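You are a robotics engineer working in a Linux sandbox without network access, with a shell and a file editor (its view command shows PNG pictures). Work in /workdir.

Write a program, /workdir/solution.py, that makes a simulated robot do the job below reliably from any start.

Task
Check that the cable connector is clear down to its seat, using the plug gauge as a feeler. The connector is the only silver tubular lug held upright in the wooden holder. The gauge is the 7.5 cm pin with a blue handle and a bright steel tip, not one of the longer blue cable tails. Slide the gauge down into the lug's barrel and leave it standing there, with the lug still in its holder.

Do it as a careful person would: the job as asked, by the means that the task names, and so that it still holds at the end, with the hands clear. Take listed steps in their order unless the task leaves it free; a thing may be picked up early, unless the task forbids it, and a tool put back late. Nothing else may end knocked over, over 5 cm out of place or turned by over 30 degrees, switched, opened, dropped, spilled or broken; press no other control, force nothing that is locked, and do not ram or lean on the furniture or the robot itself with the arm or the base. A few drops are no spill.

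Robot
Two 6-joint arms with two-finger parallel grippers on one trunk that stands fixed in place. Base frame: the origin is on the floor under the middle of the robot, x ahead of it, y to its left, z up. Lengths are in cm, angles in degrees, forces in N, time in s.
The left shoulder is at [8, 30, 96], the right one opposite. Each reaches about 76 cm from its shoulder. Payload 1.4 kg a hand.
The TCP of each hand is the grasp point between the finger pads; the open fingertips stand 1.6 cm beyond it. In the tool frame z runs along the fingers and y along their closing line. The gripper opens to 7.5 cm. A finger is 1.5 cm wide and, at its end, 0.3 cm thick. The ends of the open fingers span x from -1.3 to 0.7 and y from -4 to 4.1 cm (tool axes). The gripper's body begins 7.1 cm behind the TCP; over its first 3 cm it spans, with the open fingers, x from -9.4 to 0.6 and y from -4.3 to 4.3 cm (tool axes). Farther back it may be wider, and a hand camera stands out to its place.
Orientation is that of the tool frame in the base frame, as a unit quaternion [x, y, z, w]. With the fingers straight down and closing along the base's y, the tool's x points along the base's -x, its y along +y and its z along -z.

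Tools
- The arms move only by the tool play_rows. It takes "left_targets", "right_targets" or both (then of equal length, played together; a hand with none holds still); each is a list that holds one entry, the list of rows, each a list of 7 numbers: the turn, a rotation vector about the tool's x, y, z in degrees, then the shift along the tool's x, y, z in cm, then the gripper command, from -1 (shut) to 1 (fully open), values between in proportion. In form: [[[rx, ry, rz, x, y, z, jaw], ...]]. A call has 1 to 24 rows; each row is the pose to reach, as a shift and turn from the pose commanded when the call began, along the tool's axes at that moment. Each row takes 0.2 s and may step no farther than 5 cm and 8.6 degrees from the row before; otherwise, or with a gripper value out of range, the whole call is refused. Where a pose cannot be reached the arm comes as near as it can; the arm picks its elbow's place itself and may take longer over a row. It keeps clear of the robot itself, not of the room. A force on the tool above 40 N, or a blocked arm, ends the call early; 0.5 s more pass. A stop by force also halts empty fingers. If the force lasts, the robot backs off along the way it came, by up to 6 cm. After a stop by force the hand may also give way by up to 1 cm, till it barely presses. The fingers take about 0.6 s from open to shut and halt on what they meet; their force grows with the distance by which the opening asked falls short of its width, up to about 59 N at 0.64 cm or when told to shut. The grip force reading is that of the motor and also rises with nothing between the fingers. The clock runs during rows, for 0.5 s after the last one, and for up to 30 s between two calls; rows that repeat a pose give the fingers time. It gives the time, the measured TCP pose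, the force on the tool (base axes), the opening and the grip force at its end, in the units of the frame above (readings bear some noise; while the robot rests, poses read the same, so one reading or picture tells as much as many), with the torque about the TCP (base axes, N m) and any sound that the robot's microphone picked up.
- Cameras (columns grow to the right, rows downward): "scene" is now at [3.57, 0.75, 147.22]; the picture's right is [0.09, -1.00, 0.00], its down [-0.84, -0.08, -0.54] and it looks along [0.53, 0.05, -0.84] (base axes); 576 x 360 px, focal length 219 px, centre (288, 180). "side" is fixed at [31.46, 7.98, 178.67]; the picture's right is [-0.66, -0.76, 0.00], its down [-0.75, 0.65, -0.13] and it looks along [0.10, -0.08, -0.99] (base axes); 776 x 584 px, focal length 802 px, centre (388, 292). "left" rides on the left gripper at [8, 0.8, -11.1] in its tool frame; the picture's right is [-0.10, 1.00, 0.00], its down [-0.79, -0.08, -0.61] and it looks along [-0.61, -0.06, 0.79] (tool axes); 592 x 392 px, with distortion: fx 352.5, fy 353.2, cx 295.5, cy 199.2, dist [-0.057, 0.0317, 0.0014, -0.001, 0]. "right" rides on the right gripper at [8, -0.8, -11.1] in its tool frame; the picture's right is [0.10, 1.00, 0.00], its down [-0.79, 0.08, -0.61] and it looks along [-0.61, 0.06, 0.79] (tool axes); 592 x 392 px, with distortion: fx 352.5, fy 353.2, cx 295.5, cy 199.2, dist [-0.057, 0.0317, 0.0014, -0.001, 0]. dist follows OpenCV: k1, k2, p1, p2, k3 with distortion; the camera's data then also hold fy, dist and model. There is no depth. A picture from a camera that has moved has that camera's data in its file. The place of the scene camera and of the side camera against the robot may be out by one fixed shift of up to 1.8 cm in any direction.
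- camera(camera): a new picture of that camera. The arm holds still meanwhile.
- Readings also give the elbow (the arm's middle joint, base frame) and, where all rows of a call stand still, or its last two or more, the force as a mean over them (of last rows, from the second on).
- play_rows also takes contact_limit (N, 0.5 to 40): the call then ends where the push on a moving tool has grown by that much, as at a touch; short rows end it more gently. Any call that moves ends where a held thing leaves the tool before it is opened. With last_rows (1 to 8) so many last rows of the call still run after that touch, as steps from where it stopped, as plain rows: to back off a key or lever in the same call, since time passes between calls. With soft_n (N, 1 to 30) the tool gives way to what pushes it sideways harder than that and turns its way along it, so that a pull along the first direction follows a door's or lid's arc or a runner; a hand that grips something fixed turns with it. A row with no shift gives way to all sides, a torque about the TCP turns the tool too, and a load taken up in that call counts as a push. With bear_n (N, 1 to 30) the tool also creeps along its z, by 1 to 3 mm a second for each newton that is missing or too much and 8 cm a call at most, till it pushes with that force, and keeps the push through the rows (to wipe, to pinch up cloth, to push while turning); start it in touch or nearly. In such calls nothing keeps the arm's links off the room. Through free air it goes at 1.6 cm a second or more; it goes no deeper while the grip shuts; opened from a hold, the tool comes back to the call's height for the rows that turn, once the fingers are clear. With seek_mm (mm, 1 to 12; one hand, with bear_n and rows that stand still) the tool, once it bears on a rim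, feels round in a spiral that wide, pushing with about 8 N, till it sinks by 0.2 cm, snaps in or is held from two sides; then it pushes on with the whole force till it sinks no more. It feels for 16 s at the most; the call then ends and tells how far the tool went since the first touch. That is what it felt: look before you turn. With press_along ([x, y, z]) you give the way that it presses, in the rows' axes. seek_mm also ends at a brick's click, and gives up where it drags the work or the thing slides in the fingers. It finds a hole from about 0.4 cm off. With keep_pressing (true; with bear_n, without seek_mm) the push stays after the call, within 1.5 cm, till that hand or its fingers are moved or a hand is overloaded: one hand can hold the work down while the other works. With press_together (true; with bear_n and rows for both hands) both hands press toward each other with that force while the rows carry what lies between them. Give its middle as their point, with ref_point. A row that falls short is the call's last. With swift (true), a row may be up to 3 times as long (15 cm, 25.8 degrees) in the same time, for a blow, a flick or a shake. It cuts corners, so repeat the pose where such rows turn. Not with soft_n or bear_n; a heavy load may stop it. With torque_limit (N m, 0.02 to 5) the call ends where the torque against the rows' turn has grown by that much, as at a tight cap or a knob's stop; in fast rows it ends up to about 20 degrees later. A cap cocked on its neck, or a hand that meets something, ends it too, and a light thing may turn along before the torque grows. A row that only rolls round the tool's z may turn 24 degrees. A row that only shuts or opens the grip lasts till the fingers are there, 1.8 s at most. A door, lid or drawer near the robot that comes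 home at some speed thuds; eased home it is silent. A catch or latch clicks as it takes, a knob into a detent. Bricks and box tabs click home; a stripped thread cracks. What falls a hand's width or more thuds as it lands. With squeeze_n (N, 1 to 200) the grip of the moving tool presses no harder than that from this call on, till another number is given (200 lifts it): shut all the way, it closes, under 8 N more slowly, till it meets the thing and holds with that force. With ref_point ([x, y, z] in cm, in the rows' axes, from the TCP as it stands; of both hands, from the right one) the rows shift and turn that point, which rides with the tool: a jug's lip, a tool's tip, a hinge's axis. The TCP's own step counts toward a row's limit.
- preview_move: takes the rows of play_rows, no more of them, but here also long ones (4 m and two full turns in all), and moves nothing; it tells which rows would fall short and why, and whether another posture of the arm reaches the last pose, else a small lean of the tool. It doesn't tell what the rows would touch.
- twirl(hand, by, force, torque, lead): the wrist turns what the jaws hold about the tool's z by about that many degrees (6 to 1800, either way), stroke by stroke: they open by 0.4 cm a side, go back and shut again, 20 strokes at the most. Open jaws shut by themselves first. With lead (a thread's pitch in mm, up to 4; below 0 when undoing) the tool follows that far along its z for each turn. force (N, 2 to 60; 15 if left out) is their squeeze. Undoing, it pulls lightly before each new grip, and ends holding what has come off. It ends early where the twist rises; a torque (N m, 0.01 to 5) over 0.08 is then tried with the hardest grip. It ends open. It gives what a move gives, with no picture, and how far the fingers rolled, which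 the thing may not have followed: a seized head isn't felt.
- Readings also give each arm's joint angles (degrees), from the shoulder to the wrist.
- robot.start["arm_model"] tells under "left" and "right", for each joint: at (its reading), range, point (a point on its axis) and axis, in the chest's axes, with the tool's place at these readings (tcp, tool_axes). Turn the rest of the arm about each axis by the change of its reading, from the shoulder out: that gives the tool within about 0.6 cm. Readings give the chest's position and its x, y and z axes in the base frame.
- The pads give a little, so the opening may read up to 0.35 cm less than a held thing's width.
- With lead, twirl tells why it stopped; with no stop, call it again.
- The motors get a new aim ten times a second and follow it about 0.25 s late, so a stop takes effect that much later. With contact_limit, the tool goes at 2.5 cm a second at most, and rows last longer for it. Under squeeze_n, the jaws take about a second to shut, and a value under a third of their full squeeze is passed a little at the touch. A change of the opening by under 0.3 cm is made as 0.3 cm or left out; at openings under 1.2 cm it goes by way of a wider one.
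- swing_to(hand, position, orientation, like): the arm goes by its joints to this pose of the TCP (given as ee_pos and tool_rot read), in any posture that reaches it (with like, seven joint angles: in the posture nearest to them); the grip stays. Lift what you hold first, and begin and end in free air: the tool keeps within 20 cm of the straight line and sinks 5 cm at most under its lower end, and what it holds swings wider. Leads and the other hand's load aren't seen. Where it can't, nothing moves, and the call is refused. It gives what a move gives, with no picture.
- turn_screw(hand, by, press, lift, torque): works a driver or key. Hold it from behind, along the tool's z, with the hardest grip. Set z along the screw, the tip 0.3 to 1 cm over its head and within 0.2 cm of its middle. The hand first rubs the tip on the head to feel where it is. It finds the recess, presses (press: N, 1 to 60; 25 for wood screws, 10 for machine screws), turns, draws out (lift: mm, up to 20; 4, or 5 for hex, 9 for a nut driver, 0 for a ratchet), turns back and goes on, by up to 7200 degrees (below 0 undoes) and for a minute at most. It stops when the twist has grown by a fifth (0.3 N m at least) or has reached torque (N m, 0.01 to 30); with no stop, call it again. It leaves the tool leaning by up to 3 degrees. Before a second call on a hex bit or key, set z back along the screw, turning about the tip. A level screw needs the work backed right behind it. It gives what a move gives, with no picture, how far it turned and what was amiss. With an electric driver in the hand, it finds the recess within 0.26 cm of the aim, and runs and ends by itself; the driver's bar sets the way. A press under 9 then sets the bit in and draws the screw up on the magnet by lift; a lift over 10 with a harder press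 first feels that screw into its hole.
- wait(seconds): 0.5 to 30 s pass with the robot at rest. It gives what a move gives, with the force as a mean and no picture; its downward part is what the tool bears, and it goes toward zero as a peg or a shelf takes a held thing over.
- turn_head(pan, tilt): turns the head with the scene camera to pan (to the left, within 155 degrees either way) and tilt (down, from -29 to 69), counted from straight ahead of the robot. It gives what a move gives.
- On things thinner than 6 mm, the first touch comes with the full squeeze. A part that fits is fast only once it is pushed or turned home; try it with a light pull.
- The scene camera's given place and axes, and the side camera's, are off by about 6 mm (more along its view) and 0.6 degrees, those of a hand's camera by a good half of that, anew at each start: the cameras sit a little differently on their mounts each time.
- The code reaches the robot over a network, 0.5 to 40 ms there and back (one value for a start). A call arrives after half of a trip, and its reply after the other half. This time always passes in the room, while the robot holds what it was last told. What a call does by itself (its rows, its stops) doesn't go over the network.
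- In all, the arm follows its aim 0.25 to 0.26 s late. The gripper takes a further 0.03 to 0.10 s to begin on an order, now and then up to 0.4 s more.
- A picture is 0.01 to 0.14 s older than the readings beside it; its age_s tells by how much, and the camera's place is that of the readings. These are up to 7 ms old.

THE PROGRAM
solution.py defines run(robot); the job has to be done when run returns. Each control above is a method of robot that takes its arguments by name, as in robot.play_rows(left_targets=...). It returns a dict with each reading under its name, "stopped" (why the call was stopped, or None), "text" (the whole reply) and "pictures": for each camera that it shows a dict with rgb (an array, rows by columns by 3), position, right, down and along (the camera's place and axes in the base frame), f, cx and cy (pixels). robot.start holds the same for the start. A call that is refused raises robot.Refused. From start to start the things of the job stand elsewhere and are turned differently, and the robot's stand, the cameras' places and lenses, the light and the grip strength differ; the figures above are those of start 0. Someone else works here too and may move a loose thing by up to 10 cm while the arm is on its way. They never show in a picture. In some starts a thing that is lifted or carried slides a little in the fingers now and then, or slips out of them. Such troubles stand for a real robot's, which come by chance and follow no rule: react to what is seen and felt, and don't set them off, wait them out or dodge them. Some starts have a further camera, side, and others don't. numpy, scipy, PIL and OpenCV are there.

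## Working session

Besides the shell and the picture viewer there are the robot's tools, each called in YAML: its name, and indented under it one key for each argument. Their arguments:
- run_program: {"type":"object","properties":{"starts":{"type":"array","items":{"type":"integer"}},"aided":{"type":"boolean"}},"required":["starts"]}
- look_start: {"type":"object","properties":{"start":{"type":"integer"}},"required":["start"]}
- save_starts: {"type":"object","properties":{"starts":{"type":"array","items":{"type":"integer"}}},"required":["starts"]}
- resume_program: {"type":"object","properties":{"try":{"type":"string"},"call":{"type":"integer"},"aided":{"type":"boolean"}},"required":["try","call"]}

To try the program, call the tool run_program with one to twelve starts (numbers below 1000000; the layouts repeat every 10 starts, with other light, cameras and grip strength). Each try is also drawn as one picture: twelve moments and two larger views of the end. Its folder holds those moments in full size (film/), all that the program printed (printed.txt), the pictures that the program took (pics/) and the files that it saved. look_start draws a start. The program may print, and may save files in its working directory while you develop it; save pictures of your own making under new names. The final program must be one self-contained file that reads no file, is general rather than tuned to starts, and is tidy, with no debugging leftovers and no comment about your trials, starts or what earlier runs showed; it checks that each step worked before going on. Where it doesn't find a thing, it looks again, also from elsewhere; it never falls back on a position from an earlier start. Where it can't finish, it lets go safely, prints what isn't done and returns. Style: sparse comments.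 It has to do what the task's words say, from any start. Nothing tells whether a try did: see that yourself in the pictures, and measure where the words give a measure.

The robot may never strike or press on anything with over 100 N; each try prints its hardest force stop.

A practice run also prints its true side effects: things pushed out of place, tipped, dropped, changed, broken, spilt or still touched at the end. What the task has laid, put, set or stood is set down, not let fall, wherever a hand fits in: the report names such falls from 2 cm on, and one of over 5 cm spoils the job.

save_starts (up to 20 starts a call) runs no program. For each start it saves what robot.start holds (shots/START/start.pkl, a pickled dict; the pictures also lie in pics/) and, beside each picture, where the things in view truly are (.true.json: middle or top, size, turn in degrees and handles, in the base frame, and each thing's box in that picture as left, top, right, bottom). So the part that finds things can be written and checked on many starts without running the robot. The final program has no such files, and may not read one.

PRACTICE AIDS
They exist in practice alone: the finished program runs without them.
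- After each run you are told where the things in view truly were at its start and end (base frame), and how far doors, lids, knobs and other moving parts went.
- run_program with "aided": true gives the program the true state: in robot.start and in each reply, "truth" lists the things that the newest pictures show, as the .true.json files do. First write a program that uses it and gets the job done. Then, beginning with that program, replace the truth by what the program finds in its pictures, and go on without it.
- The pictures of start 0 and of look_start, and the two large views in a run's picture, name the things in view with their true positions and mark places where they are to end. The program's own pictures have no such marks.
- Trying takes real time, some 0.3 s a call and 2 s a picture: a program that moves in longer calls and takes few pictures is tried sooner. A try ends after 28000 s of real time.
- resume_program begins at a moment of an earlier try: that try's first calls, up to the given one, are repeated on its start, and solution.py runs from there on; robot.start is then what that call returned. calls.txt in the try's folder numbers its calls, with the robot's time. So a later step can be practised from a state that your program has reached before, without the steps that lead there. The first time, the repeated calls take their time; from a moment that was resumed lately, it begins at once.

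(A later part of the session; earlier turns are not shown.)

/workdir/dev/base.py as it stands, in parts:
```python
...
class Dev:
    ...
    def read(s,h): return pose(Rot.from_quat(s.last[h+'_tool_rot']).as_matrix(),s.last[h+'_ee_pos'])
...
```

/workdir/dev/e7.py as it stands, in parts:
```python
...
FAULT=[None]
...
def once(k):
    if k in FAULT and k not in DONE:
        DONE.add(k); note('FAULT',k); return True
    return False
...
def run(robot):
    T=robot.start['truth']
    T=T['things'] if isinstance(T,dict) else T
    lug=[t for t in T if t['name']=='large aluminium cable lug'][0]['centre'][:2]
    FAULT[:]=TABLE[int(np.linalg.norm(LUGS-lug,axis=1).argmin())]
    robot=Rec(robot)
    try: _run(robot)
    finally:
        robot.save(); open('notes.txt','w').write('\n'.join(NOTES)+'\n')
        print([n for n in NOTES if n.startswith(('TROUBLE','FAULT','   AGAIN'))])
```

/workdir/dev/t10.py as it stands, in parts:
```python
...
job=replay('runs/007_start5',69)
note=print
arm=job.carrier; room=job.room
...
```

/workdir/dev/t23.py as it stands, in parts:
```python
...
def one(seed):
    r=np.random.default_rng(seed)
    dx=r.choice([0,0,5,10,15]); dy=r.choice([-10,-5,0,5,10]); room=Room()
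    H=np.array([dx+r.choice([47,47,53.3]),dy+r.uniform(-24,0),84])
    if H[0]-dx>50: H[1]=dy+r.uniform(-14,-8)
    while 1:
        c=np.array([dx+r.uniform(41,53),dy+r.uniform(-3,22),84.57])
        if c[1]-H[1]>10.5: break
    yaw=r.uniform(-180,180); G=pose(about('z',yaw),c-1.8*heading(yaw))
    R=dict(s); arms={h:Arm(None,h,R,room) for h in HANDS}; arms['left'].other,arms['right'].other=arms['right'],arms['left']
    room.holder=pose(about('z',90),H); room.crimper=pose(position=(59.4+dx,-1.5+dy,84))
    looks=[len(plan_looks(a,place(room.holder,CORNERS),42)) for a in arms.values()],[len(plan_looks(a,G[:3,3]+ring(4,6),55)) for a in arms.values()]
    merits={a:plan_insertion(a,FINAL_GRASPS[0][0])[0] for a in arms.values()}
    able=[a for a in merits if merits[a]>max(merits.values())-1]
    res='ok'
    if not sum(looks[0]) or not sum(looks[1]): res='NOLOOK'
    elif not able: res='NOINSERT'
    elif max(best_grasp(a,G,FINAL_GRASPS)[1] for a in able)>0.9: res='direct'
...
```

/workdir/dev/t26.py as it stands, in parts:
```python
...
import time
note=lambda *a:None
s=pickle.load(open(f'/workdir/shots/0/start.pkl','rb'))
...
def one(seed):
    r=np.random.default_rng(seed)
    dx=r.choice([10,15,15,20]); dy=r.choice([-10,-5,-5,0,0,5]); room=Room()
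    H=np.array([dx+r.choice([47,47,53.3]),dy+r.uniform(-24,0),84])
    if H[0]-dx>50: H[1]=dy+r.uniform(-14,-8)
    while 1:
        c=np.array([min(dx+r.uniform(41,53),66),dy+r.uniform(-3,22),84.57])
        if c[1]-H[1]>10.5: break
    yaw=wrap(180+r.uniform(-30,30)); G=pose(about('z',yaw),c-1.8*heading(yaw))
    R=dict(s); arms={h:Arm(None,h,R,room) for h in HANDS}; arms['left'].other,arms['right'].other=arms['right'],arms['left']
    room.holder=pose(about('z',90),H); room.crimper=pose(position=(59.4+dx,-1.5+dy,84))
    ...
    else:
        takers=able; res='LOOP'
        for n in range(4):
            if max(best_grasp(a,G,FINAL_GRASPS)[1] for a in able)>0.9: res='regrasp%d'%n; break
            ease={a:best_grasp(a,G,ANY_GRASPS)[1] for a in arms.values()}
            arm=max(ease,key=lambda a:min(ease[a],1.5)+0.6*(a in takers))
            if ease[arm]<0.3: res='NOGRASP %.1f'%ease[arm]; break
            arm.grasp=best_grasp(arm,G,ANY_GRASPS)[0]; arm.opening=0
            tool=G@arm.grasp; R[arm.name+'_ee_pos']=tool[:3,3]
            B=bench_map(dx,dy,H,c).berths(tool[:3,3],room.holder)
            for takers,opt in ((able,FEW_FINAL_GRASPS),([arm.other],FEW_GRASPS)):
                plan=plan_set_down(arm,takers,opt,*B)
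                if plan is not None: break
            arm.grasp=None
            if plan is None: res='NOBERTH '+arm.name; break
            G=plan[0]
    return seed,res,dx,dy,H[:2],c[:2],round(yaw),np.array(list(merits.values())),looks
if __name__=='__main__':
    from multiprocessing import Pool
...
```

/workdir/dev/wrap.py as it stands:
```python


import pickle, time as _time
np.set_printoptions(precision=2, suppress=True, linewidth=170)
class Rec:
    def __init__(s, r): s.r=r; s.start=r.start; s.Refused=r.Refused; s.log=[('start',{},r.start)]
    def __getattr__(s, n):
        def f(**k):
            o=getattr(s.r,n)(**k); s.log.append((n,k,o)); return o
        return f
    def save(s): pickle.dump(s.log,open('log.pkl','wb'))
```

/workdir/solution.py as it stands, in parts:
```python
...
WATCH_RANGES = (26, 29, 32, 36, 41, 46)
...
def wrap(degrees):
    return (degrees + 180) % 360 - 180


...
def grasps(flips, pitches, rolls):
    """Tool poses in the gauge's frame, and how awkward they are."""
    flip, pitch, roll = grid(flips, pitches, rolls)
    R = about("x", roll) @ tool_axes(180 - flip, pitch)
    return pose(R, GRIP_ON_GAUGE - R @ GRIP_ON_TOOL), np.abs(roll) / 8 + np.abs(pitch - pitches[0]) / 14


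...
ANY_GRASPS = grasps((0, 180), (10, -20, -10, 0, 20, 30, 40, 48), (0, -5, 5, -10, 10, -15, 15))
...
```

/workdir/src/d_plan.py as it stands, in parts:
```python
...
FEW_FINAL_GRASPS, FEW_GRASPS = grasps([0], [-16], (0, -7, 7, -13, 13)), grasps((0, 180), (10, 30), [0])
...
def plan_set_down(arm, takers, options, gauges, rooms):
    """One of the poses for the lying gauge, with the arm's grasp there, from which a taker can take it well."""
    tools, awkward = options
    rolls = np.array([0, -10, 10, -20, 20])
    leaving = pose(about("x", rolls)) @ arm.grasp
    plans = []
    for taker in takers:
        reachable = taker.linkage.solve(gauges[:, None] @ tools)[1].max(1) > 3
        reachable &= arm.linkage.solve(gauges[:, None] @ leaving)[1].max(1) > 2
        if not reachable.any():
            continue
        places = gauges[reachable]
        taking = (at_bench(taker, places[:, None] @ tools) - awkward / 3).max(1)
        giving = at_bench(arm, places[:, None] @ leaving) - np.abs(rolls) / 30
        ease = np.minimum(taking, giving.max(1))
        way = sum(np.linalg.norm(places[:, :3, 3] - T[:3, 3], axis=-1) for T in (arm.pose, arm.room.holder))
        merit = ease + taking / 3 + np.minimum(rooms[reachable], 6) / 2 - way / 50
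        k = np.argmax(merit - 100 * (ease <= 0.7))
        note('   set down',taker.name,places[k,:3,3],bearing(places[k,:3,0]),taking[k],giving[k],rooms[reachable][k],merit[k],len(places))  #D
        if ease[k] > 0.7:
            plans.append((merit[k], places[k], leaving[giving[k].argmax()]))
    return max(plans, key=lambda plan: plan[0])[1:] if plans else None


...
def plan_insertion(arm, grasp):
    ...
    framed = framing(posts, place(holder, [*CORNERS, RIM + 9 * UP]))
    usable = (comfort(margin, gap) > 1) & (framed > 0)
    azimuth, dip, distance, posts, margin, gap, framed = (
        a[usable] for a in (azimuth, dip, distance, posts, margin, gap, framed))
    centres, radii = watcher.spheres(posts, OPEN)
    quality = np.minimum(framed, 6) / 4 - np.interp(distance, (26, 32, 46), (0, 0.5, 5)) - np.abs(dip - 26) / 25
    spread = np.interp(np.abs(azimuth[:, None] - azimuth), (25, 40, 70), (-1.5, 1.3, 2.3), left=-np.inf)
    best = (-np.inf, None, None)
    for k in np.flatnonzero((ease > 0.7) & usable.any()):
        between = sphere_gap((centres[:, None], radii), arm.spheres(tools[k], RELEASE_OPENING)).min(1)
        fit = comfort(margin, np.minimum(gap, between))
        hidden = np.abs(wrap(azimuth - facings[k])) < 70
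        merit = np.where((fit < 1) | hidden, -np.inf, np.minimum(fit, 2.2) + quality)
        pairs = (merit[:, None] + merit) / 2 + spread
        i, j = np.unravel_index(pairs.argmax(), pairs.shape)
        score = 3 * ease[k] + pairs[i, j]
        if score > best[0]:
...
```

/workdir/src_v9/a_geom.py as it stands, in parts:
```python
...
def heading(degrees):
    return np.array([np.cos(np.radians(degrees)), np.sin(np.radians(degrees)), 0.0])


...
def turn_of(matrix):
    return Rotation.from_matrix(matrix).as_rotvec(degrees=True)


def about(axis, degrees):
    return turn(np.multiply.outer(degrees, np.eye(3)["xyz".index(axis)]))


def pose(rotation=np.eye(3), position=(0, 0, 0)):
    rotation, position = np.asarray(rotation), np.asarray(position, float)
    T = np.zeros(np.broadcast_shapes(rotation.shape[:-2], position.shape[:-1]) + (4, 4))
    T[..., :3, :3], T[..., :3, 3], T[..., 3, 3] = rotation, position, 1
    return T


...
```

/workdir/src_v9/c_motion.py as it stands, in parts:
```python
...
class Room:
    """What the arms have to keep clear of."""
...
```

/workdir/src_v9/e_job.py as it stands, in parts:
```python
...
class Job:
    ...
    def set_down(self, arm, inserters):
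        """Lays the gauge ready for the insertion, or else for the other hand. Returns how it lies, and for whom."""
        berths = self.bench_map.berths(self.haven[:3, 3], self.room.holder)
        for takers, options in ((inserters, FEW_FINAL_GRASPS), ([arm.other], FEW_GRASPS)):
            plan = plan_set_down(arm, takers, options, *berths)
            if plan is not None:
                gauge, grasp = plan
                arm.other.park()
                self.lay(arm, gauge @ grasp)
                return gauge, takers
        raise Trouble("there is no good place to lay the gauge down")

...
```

```bash
cd /workdir; python - <<'E'
p='src/d_plan.py'; s=open(p).read()
s=s.replace("(ease > 0.7) & usable.any()","(ease > 0.45) & usable.any()")
open(p,'w').write(s)
p='src/e_job.py'; s=open(p).read()
s=s.replace("((inserters, FEW_FINAL_GRASPS), ([arm.other], FEW_GRASPS))","((inserters, FEW_FINAL_GRASPS), ([arm.other], FEW_GRASPS), ([arm], FEW_GRASPS))")
s=s.replace("Lays the gauge ready for the insertion, or else for the other hand. Returns how it lies, and for whom.","Lays the gauge ready for the insertion, or else for a handier grasp. Returns how it lies, and for whom.")
open(p,'w').write(s)
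for p in ('dev/t23.py','dev/t26.py'):
    s=open(p).read()
    s=s.replace("((able,FEW_FINAL_GRASPS),([arm.other],FEW_GRASPS))","((able,FEW_FINAL_GRASPS),([arm.other],FEW_GRASPS),([arm],FEW_GRASPS))")
    open(p,'w').write(s)
E
time python dev/t26.py 200 | grep -v 'NOINSERT 20'
```

```text
Counter({(15, 'regrasp1'): 87, (10, 'regrasp1'): 40, (20, 'NOINSERT'): 18, (20, 'LOOP'): 14, (20, 'regrasp1'): 11, (15, 'NOBERTH'): 10, (20, 'NOBERTH'): 8, (15, 'NOINSERT'): 5, (20, 'regrasp2'): 2, (20, 'NOGRASP'): 2, (15, 'regrasp2'): 2, (15, 'NOGRASP'): 1})
0 LOOP 20 0 [ 67.   -23.02] [61.2  17.33] -155 [-inf 4.92] ([0, 2], [2, 1])
7 LOOP 20 0 [ 73.3  -12.65] [64.6  18.84] 150 [-inf 1.96] ([0, 2], [2, 0])
18 LOOP 20 -5 [ 67.   -22.26] [61.99 16.24] -176 [-inf 4.95] ([0, 2], [2, 1])
39 LOOP 20 0 [ 67.   -20.74] [64.68 11.48] -163 [-inf 5.42] ([0, 2], [2, 1])
55 LOOP 20 0 [ 73.3  -12.62] [66.   15.83] -168 [-inf 1.93] ([0, 2], [2, 0])
66 LOOP 20 5 [ 67.   -17.25] [66.   13.81] -159 [-inf 6.18] ([0, 2], [2, 0])
67 LOOP 20 -5 [ 67.   -16.66] [64.57  6.95] 176 [-inf 6.65] ([0, 2], [2, 1])
72 LOOP 20 5 [ 67.   -13.45] [62.37 19.89] 169 [5.32 7.31] ([1, 2], [2, 0])
96 LOOP 20 0 [ 73.3  -11.06] [66.   14.12] 156 [-inf 0.47] ([0, 1], [2, 1])
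122 LOOP 20 0 [ 67.   -14.94] [63.51 17.56] -180 [-inf 7.07] ([0, 2], [2, 0])
143 LOOP 20 -5 [ 73.3  -15.07] [66.   14.05] 173 [ -inf -0.41] ([0, 2], [2, 0])
146 LOOP 20 0 [ 67.  -13.8] [65.07 19.61] 160 [4.12 7.07] ([1, 2], [2, 0])
159 LOOP 20 0 [ 67.   -15.34] [64.48 21.76] 173 [-inf 7.04] ([0, 2], [2, 0])
192 LOOP 20 0 [ 67.   -23.78] [62.14 21.09] -171 [-inf 4.66] ([0, 2], [2, 0])
43 NOBERTH left 15 0 [ 62.   -23.52] [66.   11.68] 163 [-inf  6.4] ([0, 2], [2, 1])
78 NOBERTH left 15 -5 [ 62.   -16.57] [66.    1.31] -176 [9.39 8.87] ([2, 2], [2, 2])
85 NOBERTH left 15 -10 [ 68.3  -21.13] [66.    6.83] 164 [-inf 1.48] ([0, 2], [2, 1])
127 NOBERTH right 15 -10 [ 62.   -26.82] [66.   -5.09] -175 [-inf 5.38] ([0, 2], [1, 2])
139 NOBERTH right 15 -5 [ 68.3  -18.56] [66.   -5.82] -164 [-inf 5.57] ([0, 2], [1, 2])
163 NOBERTH left 15 0 [ 62.   -10.37] [65.58  3.22] -180 [9.71 9.45] ([2, 2], [2, 2])
168 NOBERTH left 15 -5 [62.   -9.39] [65.68  7.05] 171 [9.71 9.2 ] ([2, 2], [2, 1])
178 NOBERTH left 15 0 [ 62.   -23.92] [65.13  3.92] -174 [-inf 6.31] ([0, 2], [2, 2])
184 NOBERTH left 15 -10 [ 62.   -12.88] [64.61  7.06] 164 [9.71 9.11] ([2, 2], [2, 1])
188 NOBERTH right 15 -10 [ 68.3  -20.33] [64.69 -2.16] -169 [-inf 0.99] ([0, 2], [2, 2])
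29 NOBERTH right 20 -10 [ 67.   -21.54] [64.18 -9.77] 151 [-inf 4.95] ([0, 2], [1, 2])
59 NOBERTH left 20 0 [ 73.3  -11.74] [63.24  1.01] 150 [-inf 1.03] ([0, 2], [2, 2])
80 NOBERTH left 20 0 [ 67.   -23.12] [66.   11.64] 163 [-inf  4.9] ([0, 2], [2, 1])
86 NOBERTH left 20 0 [67.   -9.23] [65.47  6.21] -162 [8.89 8.86] ([2, 2], [2, 1])
132 NOBERTH left 20 -10 [ 67.   -16.12] [66.   7.9] -173 [-inf 6.89] ([0, 2], [2, 1])
161 NOBERTH left 20 -5 [ 67.   -23.29] [64.13  6.69] 160 [-inf 4.85] ([0, 2], [2, 2])
169 NOBERTH right 20 -5 [ 67.   -17.95] [66. -3.] 162 [-inf 5.82] ([0, 2], [2, 2])
182 NOBERTH left 20 -10 [ 67.  -22.6] [64.57  6.72] 167 [-inf 4.95] ([0, 2], [2, 1])
64 NOGRASP -2.0 15 5 [68.3  -7.09] [66.    4.11] -151 [5.9  6.86] ([1, 2], [2, 1])
3 NOGRASP -2.0 20 -10 [ 67.   -14.77] [66.   -1.02] 160 [-inf 7.07] ([0, 2], [2, 2])
15 NOGRASP -2.0 20 0 [ 73.3  -13.73] [66.    0.66] -167 [-inf 3.23] ([0, 2], [2, 2])
44 NOINSERT 15 -10 [ 68.3  -18.18] [57.95  8.43] 160 [-inf -inf] ([0, 2], [2, 2])
126 NOINSERT 15 -10 [ 62.   -32.41] [66.   -9.92] 156 [-inf -inf] ([0, 2], [1, 2])
162 NOINSERT 15 -10 [ 68.3  -19.12] [56.05  1.87] 164 [-inf -inf] ([0, 2], [2, 2])
165 NOINSERT 15 -5 [ 68.3  -13.34] [57.35 16.6 ] -150 [-inf -inf] ([0, 2], [2, 1])
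189 NOINSERT 15 -5 [ 68.3  -14.04] [58.95  1.95] -155 [-inf -inf] ([0, 2], [2, 2])
real	1m18.241s
user	2m16.507s
sys	0m6.982s
```

```bash
cd /workdir; cat > dev/t28.py <<'E'
src=open('/workdir/dev/t26.py').read().split("if __name__")[0]
src=src.replace("note=lambda *a:None","note=print").replace("tool=G@arm.grasp;","tool=G@arm.grasp; print('grasp',arm.name,ease[arm],turn_of(arm.grasp[:3,:3]),arm.grasp[:3,2]);")
exec(src)
for k in map(int,sys.argv[1:]): print(one(k)); print()
E
python dev/t28.py 163 168 184 78 43 178
```

```text
   insertion left 9.7106046726686 -70.0 1.832151448077389 [ 0. 60.] [26. 26.] [32. 32.] [2.26 2.6 ] [0.46 3.92]
   insertion right 9.44744651526164 70.0 1.832151448077389 [-60. -10.] [20. 20.] [29. 29.] [2.75 2.36] [4.16 0.71]
grasp left 0.46112997831387137 [-160.24   -3.11   71.34] [-0.74  0.06 -0.67]
   set down left [58.   27.   84.57] -105.00000000000001 0.7117527315215669 [ 0.49 -3.54  0.03 -6.62 -0.46] 4.4506461834489315 1.6989101991168696 89
   set down right [56.    0.   84.57] 89.99999999999999 0.4375830298937109 [-2.    0.24 -2.33 -0.04 -2.67] 2.5495097567963922 1.2091752643520994 1
   set down right [58.    0.   84.57] -135.0 -2.0 [-2.   -2.33 -2.33 -4.46 -0.46] 3.0755577087402344 -1.5298646503463582 1
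   set down left [60.   12.   84.57] 135.0 2.114122070598625 [ 0.49  0.24  0.03 -0.04 -0.46] 4.924428900898052 2.9930360582242557 251
(163, 'NOBERTH left', np.int64(15), np.int64(0), array([ 62.  , -10.37]), array([65.58,  3.22]), -180, array([9.71, 9.45]), ([2, 2], [2, 2]))

   insertion left 9.710604672668596 -70.0 1.832151448077389 [ 0. 60.] [26. 26.] [32. 32.] [2.26 2.53] [0.46 3.92]
   insertion right 9.198140458567337 50.0 1.832151448077397 [-60. -20.] [20. 26.] [29. 32.] [3.   2.26] [4.16 1.42]
grasp left 0.6248938618855643 [151.71  -8.89 -67.54] [-0.74 -0.17 -0.65]
   set down left [58.   27.   84.57] 89.99999999999999 1.0848493251236024 [ 0.62  0.3  -3.47 -0.07 -6.44] 5.0 2.3162701835286277 82
   set down left [58.    9.   84.57] 119.99999999999999 2.1141220705986323 [ 0.62  0.3   0.24 -0.07 -0.18] 3.905124837953327 2.7326564288496984 219
(168, 'NOBERTH left', np.int64(15), np.int64(-5), array([62.  , -9.39]), array([65.68,  7.05]), 171, array([9.71, 9.2 ]), ([2, 2], [2, 1]))

   insertion left 9.710604672668625 -70.0 1.832151448077397 [ 0. 60.] [26. 26.] [32. 32.] [2.26 2.63] [0.46 3.92]
   insertion right 9.113076127308158 50.0 1.8321514480773813 [-60. -20.] [20. 20.] [32. 32.] [3. 3.] [4.92 1.93]
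grasp left 0.6248938618855802 [151.71  -8.89 -67.54] [-0.74 -0.17 -0.65]
   set down left [58.   24.   84.57] 89.99999999999999 1.084849325123587 [ 0.62  0.3   0.02 -0.07 -5.43] 5.0 2.3691499564330725 92
   set down right [56.    0.   84.57] 89.99999999999999 0.5602007930075447 [ 0.62  0.3   0.24 -0.07 -2.67] 3.0 1.7342909652908776 5
   set down right [59.   -3.   84.57] -165.00000000000003 -0.5812513726653368 [-2.   -2.33 -2.33 -2.67 -0.18] 2.6391124725341797 0.10702567191280737 1
   set down left [58.   21.   84.57] 105.00000000000001 1.5756541830241697 [ 0.62  0.3   0.24 -0.07 -0.18] 5.0 2.646863003690312 200
(184, 'NOBERTH left', np.int64(15), np.int64(-10), array([ 62.  , -12.88]), array([64.61,  7.06]), 164, array([9.71, 9.11]), ([2, 2], [2, 1]))

   insertion left 9.391168556184136 -60.0 1.832151448077389 [10. 60.] [26. 26.] [32. 32.] [2.26 2.46] [1.27 3.22]
   insertion right 8.871944824623316 50.0 1.832151448077389 [-60. -20.] [20. 20.] [32. 32.] [1.72 3.  ] [4.92 1.93]
grasp left 0.3660748167830737 [-151.71   -8.89   67.54] [-0.74  0.17 -0.65]
   set down left [58.   27.   84.57] -90.00000000000001 1.529007597433513 [ 0.37 -5.57 -0.13 -8.24 -0.65] 5.0 1.962771027868029 80
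   set down right [58.    0.   84.57] 89.99999999999999 0.32328127760466085 [-2.   -2.33 -2.33 -0.09 -5.07] 5.0 2.0011666614405406 11
   set down right [60.   -6.   84.57] -165.00000000000003 0.1375665295737331 [ 0.37 -2.33 -0.13 -2.67 -0.65] 3.6391124725341797 1.5857030198853665 20
   set down left [58.    9.   84.57] 119.99999999999999 2.1141220705986323 [ 0.37  0.16 -0.13 -0.09 -2.67] 3.905124837953327 2.2766517487815037 221
(78, 'NOBERTH left', np.int64(15), np.int64(-5), array([ 62.  , -16.57]), array([66.  ,  1.31]), -176, array([9.39, 8.87]), ([2, 2], [2, 2]))

   insertion left -inf
   insertion right 6.395074084054816 50.0 1.832151448077397 [-60. -20.] [20. 20.] [41. 41.] [3.   2.51] [6.71 2.25]
grasp left 0.6248938618855802 [151.71  -8.89 -67.54] [-0.74 -0.17 -0.65]
   set down right [59.   -6.   84.57] 89.99999999999999 0.19534388786006396 [ 0.62  0.3  -2.33 -0.07 -2.67] 6.0 2.526571019857946 34
   set down right [ 57.   -12.    84.57] 75.0 0.3698586301120977 [-2.    0.3  -2.33 -0.07 -2.67] 2.9573983350418875 1.1436065230386308 15
   set down left [60.   12.   84.57] 135.0 2.114122070598625 [ 0.62  0.3   0.24 -0.07 -0.18] 4.924428900898052 2.9467132805342047 252
(43, 'NOBERTH left', np.int64(15), np.int64(0), array([ 62.  , -23.52]), array([66.  , 11.68]), 163, array([-inf,  6.4]), ([0, 2], [2, 1]))

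   insertion left -inf
   insertion right 6.3065190825163775 60.0 1.832151448077397 [-60. -20.] [20. 20.] [41. 41.] [3.   2.02] [6.71 2.25]
grasp left 0.490587579889442 [-160.24   -3.11   71.34] [-0.74  0.06 -0.67]
   set down right [59.   -6.   84.57] 89.99999999999999 0.19534388786006396 [-2.   -2.33 -2.33 -0.04 -2.67] 6.0 2.4165439901112578 30
   set down right [60.   -6.   84.57] -165.00000000000003 -0.10802483724286455 [-2.   -2.33  0.03 -2.67 -0.46] 3.6391124725341797 1.0820765465405233 38
   set down left [60.   12.   84.57] 135.0 2.114122070598625 [ 0.49  0.24  0.03 -0.04 -0.46] 4.924428900898052 2.740609813669049 253
(178, 'NOBERTH left', np.int64(15), np.int64(0), array([ 62.  , -23.92]), array([65.13,  3.92]), -174, array([-inf, 6.31]), ([0, 2], [2, 2]))
```

```bash
cd /workdir; python - <<'E'
p='src/d_plan.py'; s=open(p).read()
s=s.replace("""        ease = np.minimum(taking, giving.max(1))
""","""        giving += np.clip(1 - giving.max(), 0, 0.4)  # a slanting grasp is close to the bench anywhere
        ease = np.minimum(taking, giving.max(1))
""")
open(p,'w').write(s)
E
sed -i 's/dx=r.choice(\[10,15,15,20\])/dx=r.choice([15,15,15,15])/' dev/t26.py
time python dev/t26.py 200
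```

```text
Counter({(15, 'regrasp1'): 178, (15, 'NOINSERT'): 10, (15, 'regrasp2'): 8, (15, 'NOGRASP'): 2, (15, 'LOOP'): 1, (15, 'regrasp3'): 1})
22 LOOP 15 -5 [ 62.   -26.87] [63.84  3.48] -151 [-inf 5.33] ([0, 2], [2, 2])
64 NOGRASP -2.0 15 5 [68.3  -7.09] [66.    4.11] -151 [5.9  6.86] ([1, 2], [2, 1])
97 NOGRASP -0.7 15 0 [ 62.   -11.53] [66.   1.5] -165 [9.71 9.43] ([2, 2], [2, 2])
11 NOINSERT 15 -10 [ 68.3  -23.83] [57.78 10.21] 154 [-inf -inf] ([0, 2], [2, 2])
35 NOINSERT 15 -5 [ 68.3  -13.32] [61.44 14.71] -161 [-inf -inf] ([0, 2], [2, 1])
44 NOINSERT 15 -10 [ 68.3  -18.18] [57.95  8.43] 160 [-inf -inf] ([0, 2], [2, 2])
53 NOINSERT 15 -10 [ 68.3 -18.4] [57.26  3.66] -161 [-inf -inf] ([0, 2], [2, 2])
73 NOINSERT 15 -5 [ 68.3  -13.09] [66.   10.08] 155 [-inf -inf] ([0, 2], [2, 1])
112 NOINSERT 15 -10 [ 68.3 -23.9] [56.92 -0.59] -160 [-inf -inf] ([0, 2], [2, 2])
126 NOINSERT 15 -10 [ 62.   -32.41] [66.   -9.92] 156 [-inf -inf] ([0, 2], [1, 2])
162 NOINSERT 15 -10 [ 68.3  -19.12] [56.05  1.87] 164 [-inf -inf] ([0, 2], [2, 2])
165 NOINSERT 15 -5 [ 68.3  -13.34] [57.35 16.6 ] -150 [-inf -inf] ([0, 2], [2, 1])
189 NOINSERT 15 -5 [ 68.3  -14.04] [58.95  1.95] -155 [-inf -inf] ([0, 2], [2, 2])
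real	1m9.535s
user	2m5.306s
sys	0m7.221s
```

```bash
cd /workdir; python - <<'E'
s=open('dev/t23.py').read()
a=s.index("    dx=r.choice"); b=s.index("    R=dict(s)")
s=s[:a]+"""    yaw=r.uniform(-180,180); room=Room()
    dx=r.choice([10,15,15]) if abs(yaw)>163 else r.choice([5,5,10]) if abs(yaw)>140 else r.choice([0,0,0,0,5]); dy=r.choice([-10,-5,-5,0,0,0,5,5,10])
    H=np.array([dx+47,dy-11.,84])
    k=r.uniform()
    if k<0.7: H[1]+=r.choice([-1,1])*r.uniform(5,14)
    elif k<0.9: H[0]+=r.uniform(5,8)
    else: H[0]-=r.uniform(5,6.5)
    while 1:
        c=np.array([dx+r.uniform(41,53),dy+r.uniform(-3,22),84.57])
        if c[1]-H[1]>10.5: break
    G=pose(about('z',yaw),c-1.8*heading(yaw))
"""+s[b:]
open('dev/t23.py','w').write(s)
E
time python dev/t23.py 600
```

```text
Counter({(0, 'direct'): 207, (0, 'regrasp1'): 170, (5, 'regrasp1'): 87, (10, 'regrasp1'): 58, (5, 'direct'): 40, (15, 'regrasp1'): 33, (15, 'NOGRASP'): 5})
389 NOGRASP -2.0 15 0 [ 62.   -16.65] [67.79 -2.69] -177 [9.24 8.84] ([2, 2], [1, 2])
413 NOGRASP -0.2 15 0 [ 62.   -24.99] [65.51  0.52] -163 [-inf 5.76] ([0, 2], [2, 2])
488 NOGRASP -2.0 15 -10 [ 68.47 -21.  ] [67.4  -1.59] -175 [-inf  0.6] ([0, 2], [1, 2])
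501 NOGRASP -2.0 15 0 [ 62.   -23.75] [67.92 -1.17] 179 [-inf  6.4] ([0, 2], [1, 2])
547 NOGRASP -2.0 15 0 [ 56.29 -11.  ] [66.64  0.8 ] -168 [10.21 10.35] ([2, 2], [2, 2])
real	7m16.913s
user	13m4.391s
sys	1m15.913s
```

```bash
cd /workdir; python - <<'E'
s=open('dev/e7.py').read()
s=s.replace("LUGS=","""SPREADS=[(25,40,70),(-1.5,1.3,2.3)]
_psd=plan_set_down
def plan_set_down(arm,takers,options,*a):
    if options is FEW_FINAL_GRASPS and once('relay'): return None
    return _psd(arm,takers,options,*a)
def force():
    global FINAL_GRASPS,FEW_FINAL_GRASPS,ANY_GRASPS,WATCH_RANGES
    if 'roll16' in FAULT:
        FINAL_GRASPS=grasps([0],(-16,-13,-19),(16,-16)); FINAL_GRASPS=(FINAL_GRASPS[0],FINAL_GRASPS[1]-2); FEW_FINAL_GRASPS=grasps([0],[-16],(16,-16)); FEW_FINAL_GRASPS=(FEW_FINAL_GRASPS[0],FEW_FINAL_GRASPS[1]-2)
    if 'pitch48' in FAULT: ANY_GRASPS=grasps((0,180),[48],(0,-5,5,-10,10))
    if 'far' in FAULT: WATCH_RANGES=(41,); SPREADS[:]=[(25,40,50),(0,1,-5)]
    if 'farther' in FAULT: WATCH_RANGES=(46,); SPREADS[:]=[(25,30,40),(0,1,-5)]
LUGS=""",1)
s=s.replace("    robot=Rec(robot)","    force(); print(FAULT); robot=Rec(robot)")
open('dev/e7.py','w').write(s)
E
cat > dev/fault.sh <<'E'
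cd /workdir
(cat src/*.py dev/wrap.py | sed 's/(25, 40, 70), (-1.5, 1.3, 2.3)/*SPREADS/'; sed "s/TABLE_HERE/$1/" dev/e7.py) > solution.py
python -c "import ast;ast.parse(open('solution.py').read())"
E
sh dev/fault.sh "[['roll16','pitch48'],['roll16','far'],['relay','far'],['roll16','farther'],['pitch48','farther'],['roll16','relay'],['relay','farther'],['roll16','far'],['roll16'],['pitch48','roll16','far']]"; grep -n SPREADS solution.py
```

```text
903:    spread = np.interp(np.abs(azimuth[:, None] - azimuth), *SPREADS, left=-np.inf)
1310:SPREADS=[(25,40,70),(-1.5,1.3,2.3)]
1320:    if 'far' in FAULT: WATCH_RANGES=(41,); SPREADS[:]=[(25,40,50),(0,1,-5)]
1321:    if 'farther' in FAULT: WATCH_RANGES=(46,); SPREADS[:]=[(25,30,40),(0,1,-5)]
```

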